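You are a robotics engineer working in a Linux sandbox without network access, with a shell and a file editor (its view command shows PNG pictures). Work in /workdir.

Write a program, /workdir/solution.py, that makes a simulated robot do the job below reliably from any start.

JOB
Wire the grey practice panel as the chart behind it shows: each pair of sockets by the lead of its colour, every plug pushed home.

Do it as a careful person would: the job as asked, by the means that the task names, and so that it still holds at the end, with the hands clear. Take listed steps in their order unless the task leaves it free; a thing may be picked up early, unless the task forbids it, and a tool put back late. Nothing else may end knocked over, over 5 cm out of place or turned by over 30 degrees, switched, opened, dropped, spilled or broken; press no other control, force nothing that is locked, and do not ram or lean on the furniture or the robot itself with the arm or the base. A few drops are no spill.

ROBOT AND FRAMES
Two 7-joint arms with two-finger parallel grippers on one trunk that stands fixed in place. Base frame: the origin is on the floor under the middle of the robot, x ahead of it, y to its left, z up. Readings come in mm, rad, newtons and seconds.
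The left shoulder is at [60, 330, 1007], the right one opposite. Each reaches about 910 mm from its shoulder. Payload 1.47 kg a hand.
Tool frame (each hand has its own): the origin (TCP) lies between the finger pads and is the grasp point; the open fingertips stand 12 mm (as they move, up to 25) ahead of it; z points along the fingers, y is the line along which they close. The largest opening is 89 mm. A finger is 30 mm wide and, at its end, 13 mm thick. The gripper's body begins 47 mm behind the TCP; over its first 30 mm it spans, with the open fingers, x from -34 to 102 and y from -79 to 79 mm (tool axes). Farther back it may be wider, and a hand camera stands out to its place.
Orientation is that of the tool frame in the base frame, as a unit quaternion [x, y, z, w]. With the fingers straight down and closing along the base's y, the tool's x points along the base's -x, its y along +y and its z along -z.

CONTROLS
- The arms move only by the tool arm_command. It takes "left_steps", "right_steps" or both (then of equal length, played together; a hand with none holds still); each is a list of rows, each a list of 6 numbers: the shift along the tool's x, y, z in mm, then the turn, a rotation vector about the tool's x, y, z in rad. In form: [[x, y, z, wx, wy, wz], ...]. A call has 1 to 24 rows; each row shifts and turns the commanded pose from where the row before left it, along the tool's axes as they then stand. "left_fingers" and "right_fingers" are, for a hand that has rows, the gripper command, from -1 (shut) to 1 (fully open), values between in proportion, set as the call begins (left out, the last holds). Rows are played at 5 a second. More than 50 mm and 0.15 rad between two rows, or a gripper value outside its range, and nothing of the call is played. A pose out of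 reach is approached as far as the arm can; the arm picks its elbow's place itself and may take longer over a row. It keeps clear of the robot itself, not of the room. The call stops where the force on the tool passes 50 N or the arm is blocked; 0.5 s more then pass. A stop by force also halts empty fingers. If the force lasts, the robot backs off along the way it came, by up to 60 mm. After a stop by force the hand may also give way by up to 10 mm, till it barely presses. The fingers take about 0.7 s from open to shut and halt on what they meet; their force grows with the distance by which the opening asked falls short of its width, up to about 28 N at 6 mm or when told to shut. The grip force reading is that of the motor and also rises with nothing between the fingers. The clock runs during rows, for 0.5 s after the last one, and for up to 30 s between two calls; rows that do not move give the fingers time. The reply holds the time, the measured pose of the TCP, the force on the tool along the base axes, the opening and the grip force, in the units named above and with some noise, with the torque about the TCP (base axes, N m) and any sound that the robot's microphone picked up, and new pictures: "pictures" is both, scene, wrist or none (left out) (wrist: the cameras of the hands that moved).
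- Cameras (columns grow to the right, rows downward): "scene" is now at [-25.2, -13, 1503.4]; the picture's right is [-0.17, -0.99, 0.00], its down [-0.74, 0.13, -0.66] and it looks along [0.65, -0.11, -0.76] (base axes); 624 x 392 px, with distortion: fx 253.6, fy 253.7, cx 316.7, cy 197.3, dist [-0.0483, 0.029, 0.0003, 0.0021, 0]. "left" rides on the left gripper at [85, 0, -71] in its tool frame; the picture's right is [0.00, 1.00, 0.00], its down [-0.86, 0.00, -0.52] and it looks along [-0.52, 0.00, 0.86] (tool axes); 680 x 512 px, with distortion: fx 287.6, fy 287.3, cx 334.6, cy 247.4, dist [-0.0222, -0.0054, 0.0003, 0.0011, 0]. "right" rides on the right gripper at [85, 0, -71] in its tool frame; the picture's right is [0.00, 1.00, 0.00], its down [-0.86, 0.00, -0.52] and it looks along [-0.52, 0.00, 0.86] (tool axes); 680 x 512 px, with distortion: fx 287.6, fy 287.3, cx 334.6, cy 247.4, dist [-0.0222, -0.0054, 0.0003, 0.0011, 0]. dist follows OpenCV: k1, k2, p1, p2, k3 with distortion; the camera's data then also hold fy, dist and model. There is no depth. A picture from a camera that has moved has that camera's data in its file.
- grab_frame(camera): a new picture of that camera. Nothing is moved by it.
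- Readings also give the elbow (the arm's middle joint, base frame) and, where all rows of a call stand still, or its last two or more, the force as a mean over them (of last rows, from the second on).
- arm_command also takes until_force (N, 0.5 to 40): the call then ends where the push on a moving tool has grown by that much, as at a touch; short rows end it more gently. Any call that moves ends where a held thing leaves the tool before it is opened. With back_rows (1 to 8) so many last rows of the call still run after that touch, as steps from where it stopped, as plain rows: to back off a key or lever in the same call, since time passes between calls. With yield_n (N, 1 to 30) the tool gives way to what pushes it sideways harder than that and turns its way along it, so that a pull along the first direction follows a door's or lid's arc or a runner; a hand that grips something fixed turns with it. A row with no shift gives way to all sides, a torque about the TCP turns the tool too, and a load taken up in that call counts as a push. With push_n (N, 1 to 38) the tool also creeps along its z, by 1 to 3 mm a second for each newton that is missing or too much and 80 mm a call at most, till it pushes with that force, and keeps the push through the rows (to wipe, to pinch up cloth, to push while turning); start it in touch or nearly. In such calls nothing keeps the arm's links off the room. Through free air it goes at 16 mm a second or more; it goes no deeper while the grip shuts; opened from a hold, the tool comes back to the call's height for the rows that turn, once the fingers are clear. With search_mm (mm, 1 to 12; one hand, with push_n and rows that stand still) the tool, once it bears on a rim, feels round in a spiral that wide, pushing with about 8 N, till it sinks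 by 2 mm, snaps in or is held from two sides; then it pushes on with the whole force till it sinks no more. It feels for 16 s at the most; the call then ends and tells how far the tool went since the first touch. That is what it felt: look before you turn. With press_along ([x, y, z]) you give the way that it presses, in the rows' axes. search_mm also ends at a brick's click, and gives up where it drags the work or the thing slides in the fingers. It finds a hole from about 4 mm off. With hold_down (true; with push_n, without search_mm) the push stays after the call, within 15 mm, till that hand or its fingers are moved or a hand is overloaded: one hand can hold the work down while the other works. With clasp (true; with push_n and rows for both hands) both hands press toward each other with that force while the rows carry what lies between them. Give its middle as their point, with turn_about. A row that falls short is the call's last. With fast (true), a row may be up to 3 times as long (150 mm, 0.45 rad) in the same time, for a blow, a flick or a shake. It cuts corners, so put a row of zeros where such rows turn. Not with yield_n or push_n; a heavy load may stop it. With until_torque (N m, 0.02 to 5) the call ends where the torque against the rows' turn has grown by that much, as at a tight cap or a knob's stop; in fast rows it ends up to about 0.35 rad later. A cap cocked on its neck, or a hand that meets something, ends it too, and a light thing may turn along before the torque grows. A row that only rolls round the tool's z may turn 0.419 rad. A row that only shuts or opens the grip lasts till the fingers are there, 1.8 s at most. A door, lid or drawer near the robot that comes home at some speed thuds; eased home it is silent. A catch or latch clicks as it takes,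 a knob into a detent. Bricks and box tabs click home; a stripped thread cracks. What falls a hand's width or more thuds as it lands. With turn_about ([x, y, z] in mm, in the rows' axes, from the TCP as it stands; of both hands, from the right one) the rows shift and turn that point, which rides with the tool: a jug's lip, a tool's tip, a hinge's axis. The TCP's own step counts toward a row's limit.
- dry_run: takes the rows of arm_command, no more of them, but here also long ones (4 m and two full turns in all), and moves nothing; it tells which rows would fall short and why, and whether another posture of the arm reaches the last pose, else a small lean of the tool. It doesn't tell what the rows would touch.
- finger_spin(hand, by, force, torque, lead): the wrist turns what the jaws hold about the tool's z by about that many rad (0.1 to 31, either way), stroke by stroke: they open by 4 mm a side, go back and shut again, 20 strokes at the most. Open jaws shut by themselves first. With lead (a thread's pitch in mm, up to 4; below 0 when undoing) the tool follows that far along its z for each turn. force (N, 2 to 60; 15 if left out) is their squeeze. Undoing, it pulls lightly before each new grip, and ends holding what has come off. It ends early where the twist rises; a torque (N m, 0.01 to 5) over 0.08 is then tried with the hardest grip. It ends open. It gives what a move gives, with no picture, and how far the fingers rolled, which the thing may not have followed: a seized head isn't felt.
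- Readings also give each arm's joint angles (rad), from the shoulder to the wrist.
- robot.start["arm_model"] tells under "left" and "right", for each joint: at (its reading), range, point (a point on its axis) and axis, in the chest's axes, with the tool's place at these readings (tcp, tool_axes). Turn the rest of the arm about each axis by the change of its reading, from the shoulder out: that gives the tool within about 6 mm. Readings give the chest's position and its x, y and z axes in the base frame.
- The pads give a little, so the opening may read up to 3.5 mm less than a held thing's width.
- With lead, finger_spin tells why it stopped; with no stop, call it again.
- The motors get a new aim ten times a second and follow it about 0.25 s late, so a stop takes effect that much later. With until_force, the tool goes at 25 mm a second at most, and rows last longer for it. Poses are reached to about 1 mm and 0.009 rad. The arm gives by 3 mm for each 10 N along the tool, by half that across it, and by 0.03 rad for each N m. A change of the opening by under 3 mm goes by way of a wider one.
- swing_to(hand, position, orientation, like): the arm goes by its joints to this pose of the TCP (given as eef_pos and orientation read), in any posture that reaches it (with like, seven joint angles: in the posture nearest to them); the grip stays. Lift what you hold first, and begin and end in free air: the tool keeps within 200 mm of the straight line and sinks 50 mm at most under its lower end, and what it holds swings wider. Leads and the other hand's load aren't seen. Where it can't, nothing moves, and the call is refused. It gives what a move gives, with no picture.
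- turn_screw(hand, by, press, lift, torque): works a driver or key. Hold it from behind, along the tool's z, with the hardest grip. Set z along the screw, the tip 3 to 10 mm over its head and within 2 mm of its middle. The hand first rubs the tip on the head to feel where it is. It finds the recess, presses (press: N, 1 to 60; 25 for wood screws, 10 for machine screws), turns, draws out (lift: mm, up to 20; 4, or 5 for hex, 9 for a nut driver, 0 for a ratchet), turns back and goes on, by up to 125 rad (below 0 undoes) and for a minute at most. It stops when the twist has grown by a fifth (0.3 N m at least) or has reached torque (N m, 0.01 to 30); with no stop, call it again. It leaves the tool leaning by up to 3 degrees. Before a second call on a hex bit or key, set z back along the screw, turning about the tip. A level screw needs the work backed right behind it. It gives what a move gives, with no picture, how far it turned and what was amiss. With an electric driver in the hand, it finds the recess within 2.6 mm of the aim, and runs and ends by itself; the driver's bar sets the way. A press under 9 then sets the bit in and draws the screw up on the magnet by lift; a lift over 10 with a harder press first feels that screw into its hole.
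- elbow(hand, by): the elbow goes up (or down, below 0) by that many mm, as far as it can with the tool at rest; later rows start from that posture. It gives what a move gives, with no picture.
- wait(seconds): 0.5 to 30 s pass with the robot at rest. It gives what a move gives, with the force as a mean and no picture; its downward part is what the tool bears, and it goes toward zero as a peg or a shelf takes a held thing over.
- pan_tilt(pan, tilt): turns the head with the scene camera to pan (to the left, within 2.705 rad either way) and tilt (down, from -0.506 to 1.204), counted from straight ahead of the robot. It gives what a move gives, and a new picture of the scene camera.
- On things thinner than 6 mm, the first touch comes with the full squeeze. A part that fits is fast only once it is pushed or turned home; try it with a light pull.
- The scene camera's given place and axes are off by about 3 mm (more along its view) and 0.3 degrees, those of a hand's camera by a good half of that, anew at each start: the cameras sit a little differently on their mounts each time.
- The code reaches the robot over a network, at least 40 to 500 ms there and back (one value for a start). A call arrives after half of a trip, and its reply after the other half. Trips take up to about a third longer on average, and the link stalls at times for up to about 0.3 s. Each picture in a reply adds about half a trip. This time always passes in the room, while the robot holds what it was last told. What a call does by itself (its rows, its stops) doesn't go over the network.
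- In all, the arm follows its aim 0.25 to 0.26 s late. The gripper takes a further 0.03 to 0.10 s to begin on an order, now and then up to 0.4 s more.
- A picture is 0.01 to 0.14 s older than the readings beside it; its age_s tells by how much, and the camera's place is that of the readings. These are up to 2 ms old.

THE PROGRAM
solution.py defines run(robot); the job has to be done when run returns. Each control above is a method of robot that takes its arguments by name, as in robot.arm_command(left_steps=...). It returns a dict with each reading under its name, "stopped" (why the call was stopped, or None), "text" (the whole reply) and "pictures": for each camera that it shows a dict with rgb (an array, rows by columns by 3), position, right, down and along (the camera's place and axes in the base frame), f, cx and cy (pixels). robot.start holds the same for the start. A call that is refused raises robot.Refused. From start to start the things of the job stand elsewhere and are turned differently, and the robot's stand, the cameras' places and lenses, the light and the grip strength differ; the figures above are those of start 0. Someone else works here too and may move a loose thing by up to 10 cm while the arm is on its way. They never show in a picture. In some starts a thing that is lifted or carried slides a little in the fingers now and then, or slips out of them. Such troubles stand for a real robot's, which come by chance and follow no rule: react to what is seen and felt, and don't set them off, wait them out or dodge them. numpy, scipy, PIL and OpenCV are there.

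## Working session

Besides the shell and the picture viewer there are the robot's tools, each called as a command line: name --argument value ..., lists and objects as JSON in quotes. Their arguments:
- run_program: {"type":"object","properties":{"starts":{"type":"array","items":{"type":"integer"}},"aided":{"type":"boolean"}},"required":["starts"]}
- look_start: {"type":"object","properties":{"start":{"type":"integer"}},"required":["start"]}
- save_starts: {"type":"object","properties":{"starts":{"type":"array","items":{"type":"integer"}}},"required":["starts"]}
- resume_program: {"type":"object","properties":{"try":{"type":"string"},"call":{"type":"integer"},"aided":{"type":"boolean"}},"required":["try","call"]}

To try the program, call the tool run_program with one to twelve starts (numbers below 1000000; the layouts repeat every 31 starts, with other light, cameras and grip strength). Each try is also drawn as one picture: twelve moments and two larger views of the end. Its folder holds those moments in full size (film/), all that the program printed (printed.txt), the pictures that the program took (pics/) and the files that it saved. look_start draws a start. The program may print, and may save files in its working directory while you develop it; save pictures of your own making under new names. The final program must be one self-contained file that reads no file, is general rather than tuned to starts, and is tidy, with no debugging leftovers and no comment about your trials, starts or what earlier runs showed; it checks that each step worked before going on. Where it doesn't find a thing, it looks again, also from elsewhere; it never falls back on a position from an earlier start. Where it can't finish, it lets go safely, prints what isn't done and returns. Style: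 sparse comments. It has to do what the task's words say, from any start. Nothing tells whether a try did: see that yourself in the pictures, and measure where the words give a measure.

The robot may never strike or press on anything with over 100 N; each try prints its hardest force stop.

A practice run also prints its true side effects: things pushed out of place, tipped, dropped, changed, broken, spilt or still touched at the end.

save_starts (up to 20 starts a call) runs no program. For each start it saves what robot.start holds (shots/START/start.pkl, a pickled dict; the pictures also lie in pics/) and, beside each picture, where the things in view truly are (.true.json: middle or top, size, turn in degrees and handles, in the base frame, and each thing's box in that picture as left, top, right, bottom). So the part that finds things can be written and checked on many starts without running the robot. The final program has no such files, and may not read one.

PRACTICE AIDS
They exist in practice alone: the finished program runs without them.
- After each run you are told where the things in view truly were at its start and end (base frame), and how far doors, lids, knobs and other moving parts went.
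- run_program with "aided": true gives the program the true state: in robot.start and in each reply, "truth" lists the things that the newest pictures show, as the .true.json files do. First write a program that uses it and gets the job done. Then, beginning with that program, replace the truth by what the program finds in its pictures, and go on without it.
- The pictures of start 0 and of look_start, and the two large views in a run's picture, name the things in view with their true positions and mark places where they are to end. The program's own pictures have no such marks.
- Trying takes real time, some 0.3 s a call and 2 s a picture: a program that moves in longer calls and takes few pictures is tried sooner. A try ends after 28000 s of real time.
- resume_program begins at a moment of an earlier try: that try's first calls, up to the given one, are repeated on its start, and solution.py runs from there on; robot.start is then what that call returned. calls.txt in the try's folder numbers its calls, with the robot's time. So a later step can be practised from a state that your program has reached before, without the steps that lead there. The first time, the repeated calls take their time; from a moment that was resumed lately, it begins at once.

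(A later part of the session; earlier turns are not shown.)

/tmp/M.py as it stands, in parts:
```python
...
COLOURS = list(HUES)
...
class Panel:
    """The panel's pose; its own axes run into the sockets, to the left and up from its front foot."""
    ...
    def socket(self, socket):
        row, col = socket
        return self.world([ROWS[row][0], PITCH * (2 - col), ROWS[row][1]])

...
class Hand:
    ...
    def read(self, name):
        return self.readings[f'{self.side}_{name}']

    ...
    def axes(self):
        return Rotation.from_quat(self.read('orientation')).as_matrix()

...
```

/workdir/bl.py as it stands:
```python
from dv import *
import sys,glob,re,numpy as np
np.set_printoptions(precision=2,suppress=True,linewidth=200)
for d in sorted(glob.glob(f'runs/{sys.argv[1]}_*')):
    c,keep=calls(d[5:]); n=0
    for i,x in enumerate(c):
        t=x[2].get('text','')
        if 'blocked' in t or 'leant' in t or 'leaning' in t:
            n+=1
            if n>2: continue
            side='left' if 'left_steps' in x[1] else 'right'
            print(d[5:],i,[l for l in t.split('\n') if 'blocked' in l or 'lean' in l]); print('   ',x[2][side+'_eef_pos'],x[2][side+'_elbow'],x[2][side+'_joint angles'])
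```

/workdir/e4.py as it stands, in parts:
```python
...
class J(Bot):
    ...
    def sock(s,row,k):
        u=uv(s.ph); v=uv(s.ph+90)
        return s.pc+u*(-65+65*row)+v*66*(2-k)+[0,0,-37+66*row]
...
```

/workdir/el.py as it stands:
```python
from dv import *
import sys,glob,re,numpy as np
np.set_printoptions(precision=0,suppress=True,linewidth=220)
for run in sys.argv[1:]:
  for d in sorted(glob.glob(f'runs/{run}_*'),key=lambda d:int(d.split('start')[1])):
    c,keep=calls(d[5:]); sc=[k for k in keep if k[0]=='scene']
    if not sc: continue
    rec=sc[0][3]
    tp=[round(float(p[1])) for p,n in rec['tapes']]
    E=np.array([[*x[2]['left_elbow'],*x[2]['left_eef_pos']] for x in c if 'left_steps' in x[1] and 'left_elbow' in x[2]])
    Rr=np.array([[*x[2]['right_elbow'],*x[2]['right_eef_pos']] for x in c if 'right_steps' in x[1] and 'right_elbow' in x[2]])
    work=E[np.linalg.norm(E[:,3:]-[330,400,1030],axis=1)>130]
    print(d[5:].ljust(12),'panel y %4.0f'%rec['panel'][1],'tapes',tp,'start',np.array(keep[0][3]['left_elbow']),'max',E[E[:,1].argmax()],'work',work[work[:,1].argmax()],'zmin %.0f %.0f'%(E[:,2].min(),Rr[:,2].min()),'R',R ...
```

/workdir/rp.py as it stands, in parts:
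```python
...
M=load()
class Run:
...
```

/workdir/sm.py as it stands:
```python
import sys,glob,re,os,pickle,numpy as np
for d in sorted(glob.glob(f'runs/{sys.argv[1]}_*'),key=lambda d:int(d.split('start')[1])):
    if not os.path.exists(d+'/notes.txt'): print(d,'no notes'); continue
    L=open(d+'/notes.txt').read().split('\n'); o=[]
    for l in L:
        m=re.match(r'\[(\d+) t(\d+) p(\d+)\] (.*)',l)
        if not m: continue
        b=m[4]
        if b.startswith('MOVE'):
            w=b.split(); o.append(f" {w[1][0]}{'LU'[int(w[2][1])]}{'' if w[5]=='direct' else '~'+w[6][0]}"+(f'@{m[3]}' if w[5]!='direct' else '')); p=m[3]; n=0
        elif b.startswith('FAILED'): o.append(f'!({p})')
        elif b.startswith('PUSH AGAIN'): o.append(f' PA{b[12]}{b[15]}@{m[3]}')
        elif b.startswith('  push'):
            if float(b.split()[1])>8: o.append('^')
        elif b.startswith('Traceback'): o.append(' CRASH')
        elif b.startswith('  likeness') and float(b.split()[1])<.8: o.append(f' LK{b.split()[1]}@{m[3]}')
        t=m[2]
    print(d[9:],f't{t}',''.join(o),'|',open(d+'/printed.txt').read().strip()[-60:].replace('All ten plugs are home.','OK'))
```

run_program --starts '[31,34,32,36,38,39,42,44,47,48,51,52]' --aided true

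```text
start 31: the program ran to its end; ended at 947 s after 392 calls; force stops 0; side effects: none; picture: runs/019_start31/film.png
truly, at the start (base frame, mm): blue lead middle [466.0, 16.0, 744.0]; blue plug middle [545.0, 76.0, 746.0], turned -64.0 degrees; blue plug middle [562.0, 45.0, 747.0], turned -62.0 degrees; red lead middle [470.0, -9.0, 744.0]; red plug middle [567.0, -32.0, 746.0], turned -112.0 degrees; red plug middle [555.0, -63.0, 746.0], turned -112.0 degrees; yellow lead middle [459.0, -153.0, 743.0]; yellow plug middle [551.0, -116.0, 746.0], turned -78.0 degrees; yellow plug middle [559.0, -150.0, 746.0], turned -78.0 degrees; orange lead middle [462.0, -224.0, 743.0]; orange plug middle [556.0, -189.0, 746.0], turned -80.0 degrees; orange plug middle [562.0, -224.0, 746.0], turned -80.0 degrees; green lead middle [455.0, -329.0, 743.0]; green plug middle [552.0, -305.0, 746.0], turned -87.0 degrees; green plug middle [554.0, -340.0, 746.0], turned -87.0 degrees; track bed middle [478.0, -555.0, 779.0], turned -90.0 degrees
truly, at the end (base frame, mm): blue lead middle [588.0, -252.0, 794.0]; blue plug middle [692.0, -218.0, 836.0], turned -90.0 degrees; blue plug middle [627.0, -284.0, 770.0], turned -90.0 degrees; red lead middle [590.0, -107.0, 777.0]; red plug middle [692.0, -152.0, 836.0], turned 90.0 degrees; red plug middle [626.0, -20.0, 770.0], turned -90.0 degrees; yellow lead middle [599.0, -195.0, 778.0]; yellow plug middle [626.0, -87.0, 770.0], turned -90.0 degrees; yellow plug middle [692.0, -284.0, 836.0], turned -90.0 degrees; orange lead middle [612.0, -111.0, 784.0]; orange plug middle [627.0, -218.0, 770.0], turned -90.0 degrees; orange plug middle [691.0, -20.0, 836.0], turned 90.0 degrees; green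 lead middle [578.0, -94.0, 781.0]; green plug middle [691.0, -86.0, 836.0], turned -90.0 degrees; green plug middle [627.0, -152.0, 770.0], turned -90.0 degrees; camera foot middle [468.0, 385.0, 773.0], turned -90.0 degrees
All ten plugs are home.

start 34: the program ran to its end; ended at 1347 s after 526 calls; force stops 0; side effects: none; picture: runs/019_start34/film.png
truly, at the start (base frame, mm): blue lead middle [439.0, 113.0, 743.0]; blue plug middle [533.0, 80.0, 746.0], turned -120.0 degrees; blue plug middle [516.0, 49.0, 746.0], turned -120.0 degrees; red lead middle [388.0, -37.0, 743.0]; red plug middle [489.0, -32.0, 746.0], turned -97.0 degrees; red plug middle [484.0, -66.0, 746.0], turned -97.0 degrees; yellow lead middle [374.0, -152.0, 744.0]; yellow plug middle [470.0, -110.0, 746.0], turned -77.0 degrees; yellow plug middle [468.0, -145.0, 746.0], turned -70.0 degrees; orange lead middle [379.0, -201.0, 744.0]; orange plug middle [473.0, -190.0, 746.0], turned -94.0 degrees; orange plug middle [482.0, -215.0, 746.0], turned -90.0 degrees; green lead middle [349.0, -308.0, 743.0]; green plug middle [440.0, -266.0, 746.0], turned -75.0 degrees; green plug middle [449.0, -300.0, 746.0], turned -75.0 degrees; brass spacer middle [378.0, 215.0, 749.0], turned -90.0 degrees
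truly, at the end (base frame, mm): blue lead middle [543.0, -227.0, 787.0]; blue plug middle [578.0, -293.0, 770.0], turned -91.0 degrees; blue plug middle [644.0, -228.0, 836.0], turned 89.0 degrees; red lead middle [550.0, -115.0, 776.0]; red plug middle [645.0, -162.0, 836.0], turned 90.0 degrees; red plug middle [581.0, -29.0, 770.0], turned -91.0 degrees; yellow lead middle [580.0, -194.0, 783.0]; yellow plug middle [580.0, -95.0, 770.0], turned -90.0 degrees; yellow plug middle [643.0, -294.0, 836.0], turned 88.0 degrees; orange lead middle [569.0, -129.0, 789.0]; orange plug middle [576.0, -227.0, 770.0], turned -91.0 degrees; orange plug middle [646.0, -30.0, 836.0], turned 89.0 degrees; green lead middle [553.0, -121.0, 785.0]; green plug middle [577.0, -161.0, 770.0], turned -91.0 degrees; green plug middle [645.0, -96.0, 836.0], turned -90.0 degrees; camera foot middle [418.0, 385.0, 773.0], turned -90.0 degrees
Stopped: not every plug would go home. Not done: green in lower socket 3.

start 32: the program ran to its end; ended at 1061 s after 470 calls; force stops 0; side effects: none; picture: runs/019_start32/film.png
truly, at the start (base frame, mm): blue lead middle [389.0, 194.0, 743.0]; blue plug middle [482.0, 159.0, 746.0], turned -121.0 degrees; blue plug middle [464.0, 129.0, 746.0], turned -121.0 degrees; red lead middle [389.0, 66.0, 743.0]; red plug middle [489.0, 73.0, 746.0], turned -96.0 degrees; red plug middle [486.0, 39.0, 746.0], turned -96.0 degrees; yellow lead middle [365.0, -5.0, 743.0]; yellow plug middle [465.0, -8.0, 746.0], turned -102.0 degrees; yellow plug middle [458.0, -42.0, 746.0], turned -102.0 degrees; orange lead middle [412.0, -122.0, 743.0]; orange plug middle [508.0, -95.0, 746.0], turned -85.0 degrees; orange plug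 middle [511.0, -130.0, 746.0], turned -85.0 degrees; green lead middle [490.0, -284.0, 743.0]; green plug middle [582.0, -247.0, 746.0], turned -78.0 degrees; green plug middle [589.0, -281.0, 746.0], turned -78.0 degrees; brass spacer middle [378.0, 315.0, 749.0], turned -90.0 degrees
truly, at the end (base frame, mm): blue lead middle [508.0, -67.0, 797.0]; blue plug middle [546.0, -139.0, 770.0], turned -94.0 degrees; blue plug middle [616.0, -78.0, 836.0], turned 86.0 degrees; red lead middle [520.0, 45.0, 775.0]; red plug middle [565.0, 124.0, 770.0], turned -94.0 degrees; red plug middle [620.0, -12.0, 836.0], turned -94.0 degrees; yellow lead middle [520.0, -49.0, 783.0]; yellow plug middle [560.0, 58.0, 770.0], turned -94.0 degrees; yellow plug middle [611.0, -144.0, 836.0], turned -94.0 degrees; orange lead middle [524.0, 40.0, 784.0]; orange plug middle [630.0, 120.0, 836.0], turned -94.0 degrees; orange plug middle [551.0, -73.0, 770.0], turned -94.0 degrees; green lead middle [509.0, 54.0, 786.0]; green plug middle [625.0, 54.0, 836.0], turned -94.0 degrees; green plug middle [556.0, -7.0, 770.0], turned -94.0 degrees; brass spacer middle [378.0, 370.0, 749.0], turned -90.0 degrees
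Stopped: not every plug would go home. Not done: blue in lower socket 5.

start 36: the program ran to its end; ended at 1209 s after 466 calls; force stops 0; side effects: none; picture: runs/019_start36/film.png
truly, at the start (base frame, mm): blue lead middle [378.0, 168.0, 743.0]; blue plug middle [477.0, 182.0, 746.0], turned -92.0 degrees; blue plug middle [476.0, 147.0, 746.0], turned -92.0 degrees; red lead middle [394.0, 85.0, 743.0]; red plug middle [494.0, 76.0, 746.0], turned -105.0 degrees; red plug middle [485.0, 42.0, 746.0], turned -105.0 degrees; yellow lead middle [402.0, -20.0, 743.0]; yellow plug middle [501.0, -10.0, 746.0], turned -94.0 degrees; yellow plug middle [498.0, -45.0, 746.0], turned -94.0 degrees; orange lead middle [373.0, -96.0, 743.0]; orange plug middle [472.0, -81.0, 746.0], turned -92.0 degrees; orange plug middle [471.0, -116.0, 746.0], turned -92.0 degrees; green lead middle [477.0, -239.0, 743.0]; green plug middle [577.0, -238.0, 746.0], turned -100.0 degrees; green plug middle [571.0, -272.0, 746.0], turned -99.0 degrees; brass spacer middle [378.0, 315.0, 749.0], turned -90.0 degrees
truly, at the end (base frame, mm): blue lead middle [497.0, -102.0, 782.0]; blue plug middle [611.0, -94.0, 836.0], turned -90.0 degrees; blue plug middle [546.0, -161.0, 770.0], turned -90.0 degrees; red lead middle [503.0, 22.0, 774.0]; red plug middle [544.0, 103.0, 770.0], turned -90.0 degrees; red plug middle [610.0, -28.0, 836.0], turned -90.0 degrees; yellow lead middle [515.0, -73.0, 781.0]; yellow plug middle [545.0, 37.0, 770.0], turned -89.0 degrees; yellow plug middle [611.0, -160.0, 836.0], turned -90.0 degrees; orange lead middle [509.0, 16.0, 785.0]; orange plug middle [609.0, 104.0, 836.0], turned -89.0 degrees; orange plug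 middle [546.0, -95.0, 770.0], turned -90.0 degrees; green lead middle [493.0, 30.0, 787.0]; green plug middle [610.0, 38.0, 836.0], turned -90.0 degrees; green plug middle [545.0, -29.0, 770.0], turned -89.0 degrees; brass spacer middle [378.0, 370.0, 749.0], turned -90.0 degrees
All ten plugs are home.

start 38: the program ran to its end; ended at 898 s after 374 calls; force stops 0; side effects: none; picture: runs/019_start38/film.png
truly, at the start (base frame, mm): blue lead middle [384.0, 76.0, 743.0]; blue plug middle [480.0, 104.0, 746.0], turned -84.0 degrees; blue plug middle [483.0, 69.0, 746.0], turned -84.0 degrees; red lead middle [402.0, 16.0, 743.0]; red plug middle [500.0, 34.0, 746.0], turned -90.0 degrees; red plug middle [501.0, -1.0, 746.0], turned -90.0 degrees; yellow lead middle [382.0, -104.0, 743.0]; yellow plug middle [475.0, -66.0, 746.0], turned -78.0 degrees; yellow plug middle [482.0, -100.0, 746.0], turned -78.0 degrees; orange lead middle [391.0, -175.0, 743.0]; orange plug middle [486.0, -147.0, 746.0], turned -84.0 degrees; orange plug middle [490.0, -182.0, 746.0], turned -84.0 degrees; green lead middle [482.0, -257.0, 743.0]; green plug middle [577.0, -288.0, 746.0], turned -119.0 degrees; green plug middle [560.0, -319.0, 746.0], turned -119.0 degrees; brass spacer middle [378.0, 265.0, 749.0], turned -90.0 degrees
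truly, at the end (base frame, mm): blue lead middle [514.0, -119.0, 783.0]; blue plug middle [628.0, -108.0, 836.0], turned -88.0 degrees; blue plug middle [566.0, -177.0, 770.0], turned -88.0 degrees; red lead middle [525.0, -11.0, 782.0]; red plug middle [625.0, -42.0, 836.0], turned 93.0 degrees; red plug middle [555.0, 87.0, 770.0], turned -87.0 degrees; yellow lead middle [528.0, -89.0, 785.0]; yellow plug middle [557.0, 21.0, 770.0], turned -87.0 degrees; yellow plug middle [631.0, -174.0, 836.0], turned -88.0 degrees; orange lead middle [524.0, -1.0, 789.0]; orange plug middle [563.0, -110.0, 770.0], turned -88.0 degrees; orange plug middle [619.0, 90.0, 836.0], turned 93.0 degrees; green lead middle [508.0, 13.0, 786.0]; green plug middle [622.0, 24.0, 836.0], turned -88.0 degrees; green plug middle [560.0, -45.0, 770.0], turned -88.0 degrees; brass spacer middle [378.0, 320.0, 749.0], turned -90.0 degrees
All ten plugs are home.

start 39: the program ran to its end; ended at 828 s after 338 calls; force stops 0; side effects: none; picture: runs/019_start39/film.png
truly, at the start (base frame, mm): blue lead middle [450.0, 111.0, 743.0]; blue plug middle [531.0, 168.0, 746.0], turned -65.0 degrees; blue plug middle [547.0, 137.0, 746.0], turned -65.0 degrees; red lead middle [455.0, 59.0, 743.0]; red plug middle [550.0, 90.0, 746.0], turned -83.0 degrees; red plug middle [555.0, 55.0, 746.0], turned -83.0 degrees; yellow lead middle [477.0, 10.0, 743.0]; yellow plug middle [577.0, 12.0, 746.0], turned -99.0 degrees; yellow plug middle [571.0, -23.0, 746.0], turned -99.0 degrees; orange lead middle [457.0, -120.0, 743.0]; orange plug middle [547.0, -78.0, 746.0], turned -75.0 degrees; orange plug middle [556.0, -111.0, 746.0], turned -75.0 degrees; green lead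 middle [479.0, -241.0, 743.0]; green plug middle [576.0, -215.0, 746.0], turned -85.0 degrees; green plug middle [578.0, -250.0, 746.0], turned -85.0 degrees; brass spacer middle [428.0, 315.0, 749.0], turned -90.0 degrees
truly, at the end (base frame, mm): blue lead middle [579.0, -107.0, 796.0]; blue plug middle [686.0, -78.0, 836.0], turned -91.0 degrees; blue plug middle [621.0, -143.0, 770.0], turned -91.0 degrees; red lead middle [593.0, 22.0, 784.0]; red plug middle [687.0, -12.0, 836.0], turned 90.0 degrees; red plug middle [623.0, 121.0, 770.0], turned -90.0 degrees; yellow lead middle [587.0, -55.0, 787.0]; yellow plug middle [686.0, -144.0, 836.0], turned 90.0 degrees; yellow plug middle [622.0, 55.0, 770.0], turned -90.0 degrees; orange lead middle [587.0, 35.0, 785.0]; orange plug middle [688.0, 120.0, 836.0], turned -90.0 degrees; orange plug middle [621.0, -77.0, 770.0], turned -91.0 degrees; green lead middle [576.0, 44.0, 787.0]; green plug middle [622.0, -11.0, 770.0], turned -91.0 degrees; green plug middle [688.0, 54.0, 836.0], turned -91.0 degrees; brass spacer middle [428.0, 370.0, 749.0], turned -90.0 degrees
All ten plugs are home.

start 42: the program ran to its end; ended at 900 s after 350 calls; force stops 0; side effects: none; picture: runs/019_start42/film.png
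truly, at the start (base frame, mm): blue lead middle [378.0, 165.0, 743.0]; blue plug middle [478.0, 169.0, 746.0], turned -97.0 degrees; blue plug middle [474.0, 134.0, 746.0], turned -97.0 degrees; red lead middle [361.0, 88.0, 743.0]; red plug middle [460.0, 70.0, 746.0], turned -110.0 degrees; red plug middle [448.0, 37.0, 746.0], turned -110.0 degrees; yellow lead middle [393.0, -30.0, 743.0]; yellow plug middle [490.0, -8.0, 746.0], turned -88.0 degrees; yellow plug middle [492.0, -43.0, 746.0], turned -88.0 degrees; orange lead middle [400.0, -112.0, 743.0]; orange plug middle [497.0, -88.0, 746.0], turned -86.0 degrees; orange plug middle [499.0, -123.0, 746.0], turned -86.0 degrees; green lead middle [394.0, -181.0, 743.0]; green plug middle [494.0, -180.0, 746.0], turned -100.0 degrees; green plug middle [488.0, -215.0, 746.0], turned -100.0 degrees; notched side plate middle [567.0, -440.0, 771.0], turned -90.0 degrees
truly, at the end (base frame, mm): blue lead middle [498.0, -61.0, 807.0]; blue plug middle [550.0, -119.0, 770.0], turned -89.0 degrees; blue plug middle [614.0, -52.0, 836.0], turned 91.0 degrees; red lead middle [514.0, 48.0, 779.0]; red plug middle [546.0, 145.0, 770.0], turned -89.0 degrees; red plug middle [613.0, 14.0, 836.0], turned -89.0 degrees; yellow lead middle [515.0, -30.0, 785.0]; yellow plug middle [547.0, 79.0, 770.0], turned -89.0 degrees; yellow plug middle [615.0, -118.0, 836.0], turned -89.0 degrees; orange lead middle [511.0, 58.0, 786.0]; orange plug middle [611.0, 146.0, 836.0], turned -89.0 degrees; orange plug middle [549.0, -53.0, 770.0], turned -89.0 degrees; green lead middle [498.0, 72.0, 811.0]; green plug middle [548.0, 13.0, 770.0], turned -89.0 degrees; green plug middle [612.0, 80.0, 836.0], turned 91.0 degrees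; brass spacer middle [378.0, 370.0, 749.0], turned -90.0 degrees
All ten plugs are home.

start 44: the program ran to its end; ended at 861 s after 341 calls; force stops 0; side effects: none; picture: runs/019_start44/film.png
truly, at the start (base frame, mm): blue lead middle [497.0, 121.0, 743.0]; blue plug middle [596.0, 135.0, 746.0], turned -92.0 degrees; blue plug middle [594.0, 100.0, 746.0], turned -92.0 degrees; red lead middle [461.0, -31.0, 743.0]; red plug middle [561.0, -26.0, 746.0], turned -97.0 degrees; red plug middle [557.0, -61.0, 746.0], turned -97.0 degrees; yellow lead middle [431.0, -106.0, 743.0]; yellow plug middle [531.0, -102.0, 746.0], turned -98.0 degrees; yellow plug middle [527.0, -137.0, 746.0], turned -98.0 degrees; orange lead middle [440.0, -179.0, 743.0]; orange plug middle [540.0, -177.0, 746.0], turned -99.0 degrees; orange plug middle [535.0, -211.0, 746.0], turned -99.0 degrees; green lead middle [463.0, -345.0, 743.0]; green plug middle [551.0, -297.0, 746.0], turned -72.0 degrees; green plug middle [562.0, -330.0, 746.0], turned -72.0 degrees; brass spacer middle [428.0, 215.0, 749.0], turned -90.0 degrees
truly, at the end (base frame, mm): blue lead middle [571.0, -241.0, 792.0]; blue plug middle [675.0, -204.0, 836.0], turned -87.0 degrees; blue plug middle [612.0, -272.0, 770.0], turned -88.0 degrees; red lead middle [564.0, -91.0, 775.0]; red plug middle [602.0, -8.0, 770.0], turned -88.0 degrees; red plug middle [672.0, -138.0, 836.0], turned -88.0 degrees; yellow lead middle [580.0, -187.0, 781.0]; yellow plug middle [677.0, -269.0, 836.0], turned 92.0 degrees; yellow plug middle [604.0, -74.0, 770.0], turned -88.0 degrees; orange lead middle [570.0, -96.0, 784.0]; orange plug middle [667.0, -6.0, 836.0], turned -87.0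 degrees; orange plug middle [610.0, -206.0, 770.0], turned -88.0 degrees; green lead middle [567.0, -110.0, 795.0]; green plug middle [669.0, -72.0, 836.0], turned -88.0 degrees; green plug middle [607.0, -140.0, 770.0], turned -88.0 degrees; camera foot middle [468.0, 385.0, 773.0], turned -90.0 degrees
All ten plugs are home.

start 47: the program ran to its end; ended at 1074 s after 454 calls; force stops 0; side effects: none; picture: runs/019_start47/film.png
truly, at the start (base frame, mm): blue lead middle [384.0, 240.0, 743.0]; blue plug middle [477.0, 277.0, 746.0], turned -78.0 degrees; blue plug middle [484.0, 242.0, 746.0], turned -78.0 degrees; red lead middle [389.0, 162.0, 743.0]; red plug middle [488.0, 178.0, 746.0], turned -91.0 degrees; red plug middle [487.0, 143.0, 746.0], turned -91.0 degrees; yellow lead middle [392.0, 59.0, 743.0]; yellow plug middle [487.0, 91.0, 746.0], turned -82.0 degrees; yellow plug middle [492.0, 56.0, 746.0], turned -82.0 degrees; orange lead middle [367.0, -2.0, 743.0]; orange plug middle [466.0, 11.0, 746.0], turned -92.0 degrees; orange plug middle [465.0, -24.0, 746.0], turned -92.0 degrees; green lead middle [433.0, -178.0, 743.0]; green plug middle [505.0, -109.0, 746.0], turned -56.0 degrees; green plug middle [525.0, -138.0, 746.0], turned -56.0 degrees; brass spacer middle [378.0, 415.0, 749.0], turned -90.0 degrees
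truly, at the end (base frame, mm): blue lead middle [510.0, 38.0, 796.0]; blue plug middle [547.0, -34.0, 770.0], turned -94.0 degrees; blue plug middle [617.0, 27.0, 836.0], turned 86.0 degrees; red lead middle [535.0, 144.0, 779.0]; red plug middle [566.0, 229.0, 770.0], turned -94.0 degrees; red plug middle [621.0, 93.0, 836.0], turned -94.0 degrees; yellow lead middle [538.0, 49.0, 781.0]; yellow plug middle [561.0, 163.0, 770.0], turned -93.0 degrees; yellow plug middle [612.0, -38.0, 836.0], turned -95.0 degrees; orange lead middle [526.0, 145.0, 791.0]; orange plug middle [552.0, 32.0, 770.0], turned -94.0 degrees; orange plug middle [631.0, 225.0, 836.0], turned 86.0 degrees; green lead middle [506.0, 150.0, 790.0]; green plug middle [557.0, 98.0, 770.0], turned 86.0 degrees; green plug middle [626.0, 159.0, 836.0], turned 86.0 degrees; brass spacer middle [378.0, 415.0, 749.0], turned -90.0 degrees
All ten plugs are home.

start 48: the program ran to its end; ended at 1004 s after 425 calls; force stops 0; side effects: none; picture: runs/019_start48/film.png
truly, at the start (base frame, mm): blue lead middle [348.0, 199.0, 743.0]; blue plug middle [434.0, 248.0, 746.0], turned -70.0 degrees; blue plug middle [446.0, 215.0, 746.0], turned -70.0 degrees; red lead middle [409.0, 158.0, 743.0]; red plug middle [508.0, 175.0, 746.0], turned -90.0 degrees; red plug middle [508.0, 140.0, 746.0], turned -90.0 degrees; yellow lead middle [406.0, 89.0, 743.0]; yellow plug middle [506.0, 85.0, 746.0], turned -102.0 degrees; yellow plug middle [499.0, 51.0, 746.0], turned -102.0 degrees; orange lead middle [409.0, -20.0, 743.0]; orange plug middle [507.0, 0.0, 746.0], turned -89.0 degrees; orange plug middle [508.0, -35.0, 746.0], turned -89.0 degrees; green lead middle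 [467.0, -190.0, 743.0]; green plug middle [550.0, -135.0, 746.0], turned -66.0 degrees; green plug middle [565.0, -167.0, 746.0], turned -66.0 degrees; practice panel middle [642.0, 94.0, 807.0], turned -95.0 degrees
truly, at the end (base frame, mm): blue lead middle [509.0, 34.0, 782.0]; blue plug middle [623.0, 29.0, 836.0], turned -95.0 degrees; blue plug middle [552.0, -30.0, 770.0], turned -95.0 degrees; red lead middle [537.0, 153.0, 778.0]; red plug middle [576.0, 233.0, 770.0], turned -95.0 degrees; red plug middle [629.0, 95.0, 836.0], turned 82.0 degrees; yellow lead middle [525.0, 60.0, 784.0]; yellow plug middle [570.0, 167.0, 770.0], turned -95.0 degrees; yellow plug middle [616.0, -36.0, 836.0], turned -96.0 degrees; orange lead middle [549.0, 142.0, 783.0]; orange plug middle [558.0, 36.0, 770.0], turned -96.0 degrees; orange plug middle [641.0, 227.0, 836.0], turned -95.0 degrees; green lead middle [530.0, 113.0, 825.0]; green plug middle [635.0, 161.0, 836.0], turned 85.0 degrees; green plug middle [564.0, 101.0, 770.0], turned -95.0 degrees; brass spacer middle [378.0, 415.0, 749.0], turned -90.0 degrees
All ten plugs are home.

start 51: the program ran to its end; ended at 1179 s after 489 calls; force stops 0; side effects: none; picture: runs/019_start51/film.png
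truly, at the start (base frame, mm): blue lead middle [514.0, 133.0, 743.0]; blue plug middle [603.0, 179.0, 746.0], turned -73.0 degrees; blue plug middle [613.0, 145.0, 746.0], turned -73.0 degrees; red lead middle [425.0, 16.0, 743.0]; red plug middle [525.0, 25.0, 746.0], turned -95.0 degrees; red plug middle [522.0, -10.0, 746.0], turned -95.0 degrees; yellow lead middle [455.0, -74.0, 743.0]; yellow plug middle [553.0, -50.0, 746.0], turned -86.0 degrees; yellow plug middle [555.0, -85.0, 746.0], turned -86.0 degrees; orange lead middle [440.0, -167.0, 743.0]; orange plug middle [537.0, -142.0, 746.0], turned -85.0 degrees; orange plug middle [540.0, -177.0, 746.0], turned -85.0 degrees; green lead middle [422.0, -273.0, 743.0]; green plug middle [512.0, -230.0, 746.0], turned -75.0 degrees; green plug middle [522.0, -264.0, 746.0], turned -75.0 degrees; brass spacer middle [428.0, 265.0, 749.0], turned -90.0 degrees
truly, at the end (base frame, mm): blue lead middle [563.0, -167.0, 794.0]; blue plug middle [669.0, -140.0, 836.0], turned -93.0 degrees; blue plug middle [600.0, -202.0, 770.0], turned -93.0 degrees; red lead middle [571.0, -17.0, 775.0]; red plug middle [616.0, 61.0, 770.0], turned -93.0 degrees; red plug middle [673.0, -74.0, 836.0], turned -94.0 degrees; yellow lead middle [577.0, -115.0, 782.0]; yellow plug middle [665.0, -206.0, 836.0], turned 86.0 degrees; yellow plug middle [612.0, -4.0, 770.0], turned -93.0 degrees; orange lead middle [576.0, -23.0, 784.0]; orange plug middle [681.0, 57.0, 836.0], turned -93.0 degrees; orange plug middle [604.0, -136.0, 770.0], turned -94.0 degrees; green lead middle [561.0, -7.0, 786.0]; green plug middle [677.0, -8.0, 836.0], turned -94.0 degrees; green plug middle [608.0, -70.0, 770.0], turned -93.0 degrees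; brass spacer middle [428.0, 320.0, 749.0], turned -90.0 degrees
All ten plugs are home.

start 52: the program ran to its end; ended at 1010 s after 437 calls; force stops 0; side effects: none; picture: runs/019_start52/film.png
truly, at the start (base frame, mm): blue lead middle [393.0, 137.0, 743.0]; blue plug middle [492.0, 155.0, 746.0], turned -90.0 degrees; blue plug middle [492.0, 120.0, 746.0], turned -90.0 degrees; red lead middle [456.0, 66.0, 743.0]; red plug middle [555.0, 80.0, 746.0], turned -92.0 degrees; red plug middle [554.0, 45.0, 746.0], turned -92.0 degrees; yellow lead middle [427.0, 10.0, 743.0]; yellow plug middle [526.0, -4.0, 746.0], turned -108.0 degrees; yellow plug middle [515.0, -37.0, 746.0], turned -108.0 degrees; orange lead middle [441.0, -122.0, 743.0]; orange plug middle [539.0, -100.0, 746.0], turned -88.0 degrees; orange plug middle [540.0, -135.0, 746.0], turned -88.0 degrees; green lead middle [444.0, -196.0, 743.0]; green plug middle [544.0, -197.0, 746.0], turned -101.0 degrees; green plug middle [537.0, -231.0, 746.0], turned -101.0 degrees; brass spacer middle [428.0, 315.0, 749.0], turned -90.0 degrees
truly, at the end (base frame, mm): blue lead middle [568.0, -73.0, 795.0]; blue plug middle [676.0, -45.0, 836.0], turned -93.0 degrees; blue plug middle [607.0, -107.0, 770.0], turned -93.0 degrees; red lead middle [584.0, 73.0, 771.0]; red plug middle [679.0, 21.0, 836.0], turned 87.0 degrees; red plug middle [621.0, 156.0, 770.0], turned -93.0 degrees; yellow lead middle [580.0, -18.0, 783.0]; yellow plug middle [617.0, 90.0, 770.0], turned -93.0 degrees; yellow plug middle [672.0, -111.0, 836.0], turned -93.0 degrees; orange lead middle [603.0, 64.0, 783.0]; orange plug middle [611.0, -41.0, 770.0], turned -93.0 degrees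; orange plug middle [686.0, 153.0, 836.0], turned -93.0 degrees; green lead middle [578.0, 78.0, 775.0]; green plug middle [614.0, 25.0, 770.0], turned -93.0 degrees; green plug middle [682.0, 87.0, 836.0], turned -93.0 degrees; brass spacer middle [428.0, 370.0, 749.0], turned -90.0 degrees
All ten plugs are home.
```

```bash
cd /workdir; python3 sm.py 019; python3 bl.py 019; python3 el.py 019; grep -c REFUSED runs/019_*/notes.txt | tr '\n' ' '; grep -e ' push ' -e 'PUSH' -e MOVE runs/019_start34/notes.txt | cut -c1-120; cat crop.py
```

```text
start31 t947  yL yU rL rU oL oU LK0.79@44 gL gU bL~p@54 bL bU | OK
start32 t1061  rL rU yL yU oL oU bL bU gL~p@53 PA04@57 gL^ PA14@66 PA04@69 PA04@72 PA04@75 gU CRASH |  every plug would go home. Not done: blue in lower socket 5.
start34 t1347  yL yU rL rU oL PA03@41 PA03@44 PA03@47 PA03@50 oU gL PA02@66 PA02@69 PA02@72 PA02@75 gU bL bU CRASH | every plug would go home. Not done: green in lower socket 3.
start36 t1208  yL!(13) yL yU rL rU oL oU bL bU gL~p@58 gL^^^^^!(62) gL gU PA04@84 | OK
start38 t898  rL rU yL yU oL oU bL bU PA10@53 gL PA10@61 gU | OK
start39 t828  yL yU rL rU^ oL oU bL bU gL gU | OK
start42 t900  rL yL rU yU oL oU bL bU gL gU | OK
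start44 t861  yL yU rL rU oL oU gL gU bL^ bU | OK
start47 t1074  rL rU yL yU~c@34 yU oL oU bL bU gL!(63) PA04@70 gL gU | OK
start48 t1004  rL rU~c@18 rU yL yU oL oU^^ bL bU PA10@59 gL gU | OK
start51 t1179  yL yU rL rU oL oU gL~p@43 gL^^^^!(47) gL gU bL~p@69 bL bU | OK
start52 t1010  rL rU!(18) rU yL yU oL oU bL PA01@54 bU gL gU PA04@72 PA04@75 | OK
019_start31  panel y -152 tapes [-404, 155] start [  57.  338. 1303.] max [ 148.  275. 1285.  481.  -54.  960.] work [ 148.  275. 1285.  481.  -54.  960.] zmin 1212 1099 R -491.0
019_start32  panel y   -9 tapes [-301, 254] start [  70.  394. 1297.] max [ 101.  523. 1229.  366.  146.  960.] work [ 101.  523. 1229.  366.  146.  960.] zmin 1129 1149 R -408.0
019_start34  panel y -162 tapes [-404, 155] start [  61.  322. 1304.] max [  19.  328. 1301.  381.   49.  964.] work [  19.  328. 1301.  381.   49.  964.] zmin 1115 1123 R -582.0
019_start36  panel y  -29 tapes [-300, 254] start [  39.  350. 1303.] max [ 251.  349. 1235.  577.  102.  878.] work [ 251.  349. 1235.  577.  102.  878.] zmin 1115 1164 R -407.0
019_start38  panel y  -44 tapes [-346, 202] start [  40.  374. 1301.] max [ 269.  352. 1217.  590.   89.  879.] work [ 269.  352. 1217.  590.   89.  879.] zmin 1069 1181 R -404.0
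019_start39  panel y  -12 tapes [-304, 251] start [  34.  427. 1289.] max [  53.  356. 1302.  420.   90.  960.] work [  53.  356. 1302.  420.   90.  960.] zmin 1095 1112 R -349.0
019_start42  panel y   13 tapes [-300, 251] start [  44.  369. 1303.] max [ -25.  380. 1285.  345.  110.  960.] work [ -25.  380. 1285.  345.  110.  960.] zmin 1119 1186 R -391.0
019_start44  panel y -139 tapes [-399, 152] start [  51.  355. 1305.] max [  75.  302. 1303.  400.   -6.  960.] work [  75.  302. 1303.  400.   -6.  960.] zmin 1096 1101 R -524.0
019_start47  panel y   97 tapes [-200, 355] start [  42.  502. 1249.] max [ -30.  467. 1255.  362.  210.  960.] work [ -30.  467. 1255.  362.  210.  960.] zmin 1137 1030 R -547.0
019_start48  panel y  100 tapes [-200, 355] start [  43.  477. 1263.] max [ -25.  481. 1250.  370.  219.  960.] work [ -25.  481. 1250.  370.  219.  960.] zmin 1110 1085 R -458.0
019_start51  panel y  -71 tapes [-354, 205] start [  43.  376. 1298.] max [ -11.  327. 1293.  420.  149.  963.] work [ -11.  327. 1293.  420.  149.  963.] zmin 1103 1134 R -460.0
019_start52  panel y   24 tapes [-304, 251] start [ 128.  441. 1275.] max [  56.  417. 1292.  416.  134.  960.] work [  56.  417. 1292.  416.  134.  960.] zmin 1094 1087 R -472.0
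runs/019_start31/notes.txt:0 runs/019_start32/notes.txt:0 runs/019_start34/notes.txt:0 runs/019_start36/notes.txt:0 runs/019_start38/notes.txt:0 runs/019_start39/notes.txt:0 runs/019_start42/notes.txt:0 runs/019_start44/notes.txt:0 runs/019_start47/notes.txt:0 runs/019_start48/notes.txt:0 runs/019_start51/notes.txt:0 runs/019_start52/notes.txt:0 [31 t60 p13] MOVE yellow (0, 1) left direct plug 0.50 [-130.6   48.6    6.5] yaw 13 [(-173, 17), (-126, 260), (-137, 90)
[53 t147 p15]   push -0.19 [23.2 -0.6 -0.9]
[65 t176 p18] MOVE yellow (1, 4) right direct plug 0.60 [-185.3  216.7    6.5] yaw -275 []
[89 t240 p20]   push -0.20 [23.2  1.1 -0.6]
[101 t263 p23] MOVE red (0, 0) right direct plug 0.25 [-116.8   95.4    6.5] yaw -6 [(-172, 112), (-127, -42), (-137, 11
[123 t344 p25]   push 0.23 [22.8 -0.5 -1. ]
[133 t363 p28] MOVE red (1, 2) right direct plug 0.62 [-203.1   -2.1    6.5] yaw -67 []
[150 t414 p30]   push -0.83 [23.8 -0.  -1.3]
[160 t432 p33] MOVE orange (0, 3) right direct plug 0.02 [-123.4   -8.6    6.5] yaw -10 [(-172, -18), (-126, 148), (-136
[185 t515 p35]   push 2.46 [20.5  0.2 -0.7]
[190 t522 p36]   push 3.21 [ 0.5 -0.2  0.4]
[195 t530 p37]   push 0.07 [ 0.9  0.1 -2.2]
[206 t552 p41] PUSH AGAIN (0, 3) 0.00 [0. 0. 0.]
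[212 t568 p41]   push 1.66 [ 0.4 -0.4  0.2]
[221 t587 p44] PUSH AGAIN (0, 3) 0.00 [0. 0. 0.]
[227 t604 p44]   push 2.12 [ 0.4  0.1 -0.6]
[236 t623 p47] PUSH AGAIN (0, 3) 0.00 [0. 0. 0.]
[243 t641 p47]   push 1.16 [ 1.   0.  -1.3]
[252 t660 p50] PUSH AGAIN (0, 3) 0.00 [0. 0. 0.]
[258 t676 p50]   push 0.32 [ 1.2  0.1 -1.2]
[270 t702 p53] MOVE orange (1, 0) left direct plug 0.30 [-188.7   99.5    6.5] yaw 85 []
[285 t745 p55]   push 0.43 [22.6 -0.1 -1.1]
[297 t768 p58] MOVE green (0, 2) right direct plug 0.03 [-160.1 -108.8    6.5] yaw 14 [(-173, -134), (-127, 215), (-137,
[321 t858 p60]   push 2.94 [20.1 -0.  -0.9]
[326 t865 p61]   push 3.12 [0.6 0.2 0. ]
[331 t873 p62]   push 1.69 [ 1.1  0.4 -1.3]
[342 t895 p66] PUSH AGAIN (0, 2) 0.39 [-72.   0.   0.]
[348 t914 p66]   push 2.60 [0.3 0.4 0. ]
[363 t947 p69] PUSH AGAIN (0, 2) 1.38 [-6.  -6.  11.8]
[371 t966 p69]   push 1.98 [ 0.5  0.6 -0.8]
[382 t992 p72] PUSH AGAIN (0, 2) 1.05 [ -0.  -18.   11.8]
[389 t1010 p72]   push 0.25 [ 2.5 -0.3 -1.5]
[401 t1035 p75] PUSH AGAIN (0, 2) 1.37 [-0.  -6.  11.9]
[407 t1052 p75]   push 0.70 [ 1.4  0.2 -1.6]
[417 t1071 p78] MOVE green (1, 1) right direct plug 0.42 [-149.7  116.2    6.5] yaw -212 []
[439 t1126 p80]   push 3.52 [19.5 -0.1 -0.9]
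[444 t1135 p81]   push -0.87 [4.4 0.5 0.3]
[454 t1152 p84] MOVE blue (0, 4) right direct plug 0.06 [-69.5 245.    6.5] yaw -29 [(-153, 282), (-127, 82), (-137, -10
[480 t1240 p86]   push 0.01 [23.   0.  -0.6]
[490 t1260 p89] MOVE blue (1, 3) right direct plug 0.55 [-184.3   44.1    6.5] yaw -277 []
[513 t1318 p91]   push 0.86 [22.1  0.2 -0.6]
import sys
from dv import *
# crop.py cols scale x0 x1 y0 y1 run:p ...
cols,sc=int(sys.argv[1]),float(sys.argv[2]); x0,x1,y0,y1=map(int,sys.argv[3:7]); ims=[];names=[]
for a in sys.argv[7:]:
    r,p=a.split(':'); b,s=r.split('_'); im=loadpic(wrist(f'{b}_start{s}')[int(p)-1])['rgb'][::-1,::-1]; ims.append(im[y0:y1,x0:x1].copy()); names.append(a)
sheet(ims,cols,sc,flip=False,names=names)
```

```bash
cd /workdir && python3 crop.py 2 1.5 100 580 100 420 019_34:34 019_34:35 019_34:37 019_34:40 019_34:59 019_34:65
```

```text
(no output)
```

View /workdir/v/a.png

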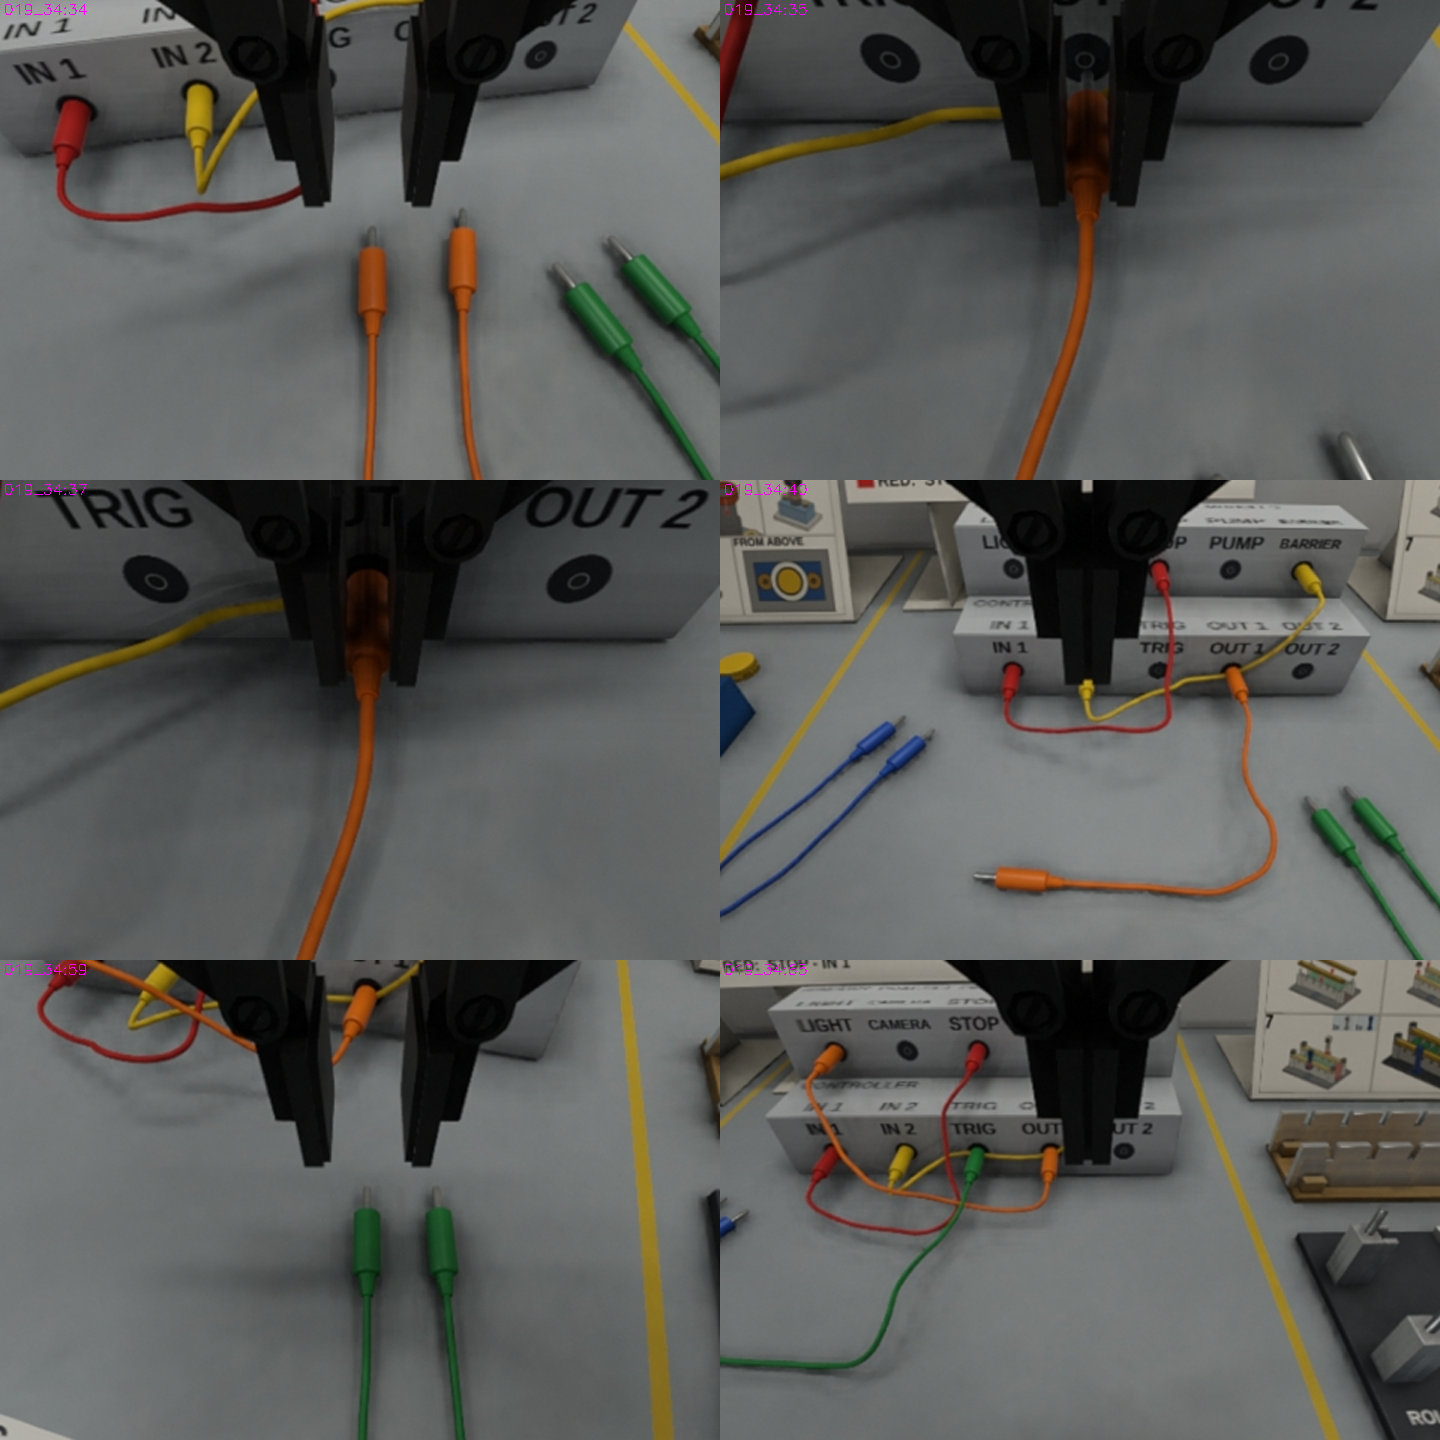

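```bash
cd /workdir && cat > t21.py <<'E'
from rp import *
import re,sys
np.set_printoptions(precision=0,suppress=True,linewidth=220)
rows=[]
for d in sorted(glob.glob('runs/019_*')+glob.glob('runs/016_*')+glob.glob('runs/014_*')):
    if d.endswith('016_start31'): continue
    r=Run(d[5:]); L=open(d+'/notes.txt').read().split('\n')
    yaw={}
    for i,l in enumerate(L):
        if 'MOVE' in l:
            w=l.split('MOVE')[1].split(); col=w[0]; sock=(int(w[1][1]),int(w[2][0])); first=w[4]=='direct'
            p=int(l.split(']')[0].split('p')[1])
            if sock[0]==1: yaw[col]=yaw.get(col,'')+' '+l.split('yaw')[1].split()[0]+('' if first else 's')
        if '  push' in l and first and sock[0]==0:
            first=False
            rec=[s for s in r.scenes if s[2]<=p][-1][3]; P=M.Panel(*rec['panel']); S=P.socket(sock)
            sh=float(l.split()[4])
            for k,pts in rec['leads'].items():
                if M.COLOURS[k]==col: continue
                q=(pts-S)@P.axes.T
                q=q[(np.abs(q[:,1])<8)&(q[:,0]>-75)&(q[:,0]<3)&(q[:,2]>-20)&(q[:,2]<40)]
                if len(q)>3:
                    m=np.median(q,0); rows.append((m[0],m[2],d[5:],col,M.COLOURS[k],yaw.get(M.COLOURS[k]),sh))
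for x in sorted(rows,key=lambda x:(x[3],x[4],-x[0])):
    if x[0]>-34: print('%4.0f %4.0f'%x[:2],*x[2:])
print(len(rows))
E
python3 t21.py
```

```text
  -1   39 019_start47 blue yellow  82s 167 0.51
  -2   22 014_start18 green red  -66s 253 0.31
  -2   26 016_start49 green red  265 13.97
  -5   31 014_start14 green red  261 1.11
 -21   39 019_start51 green red  -97 -0.23
 -25   19 016_start60 green red  -87 0.74
 -28   13 014_start29 green red  84s -95 16.6
 -31    3 016_start34 green yellow  -275 3.34
 -31    3 019_start34 green yellow  -275 2.94
  -5   14 016_start35 orange yellow  -263 -0.26
 -26   36 019_start47 orange yellow  82s 167 -0.03
 -32   39 016_start60 orange yellow  -88 0.26
110
```

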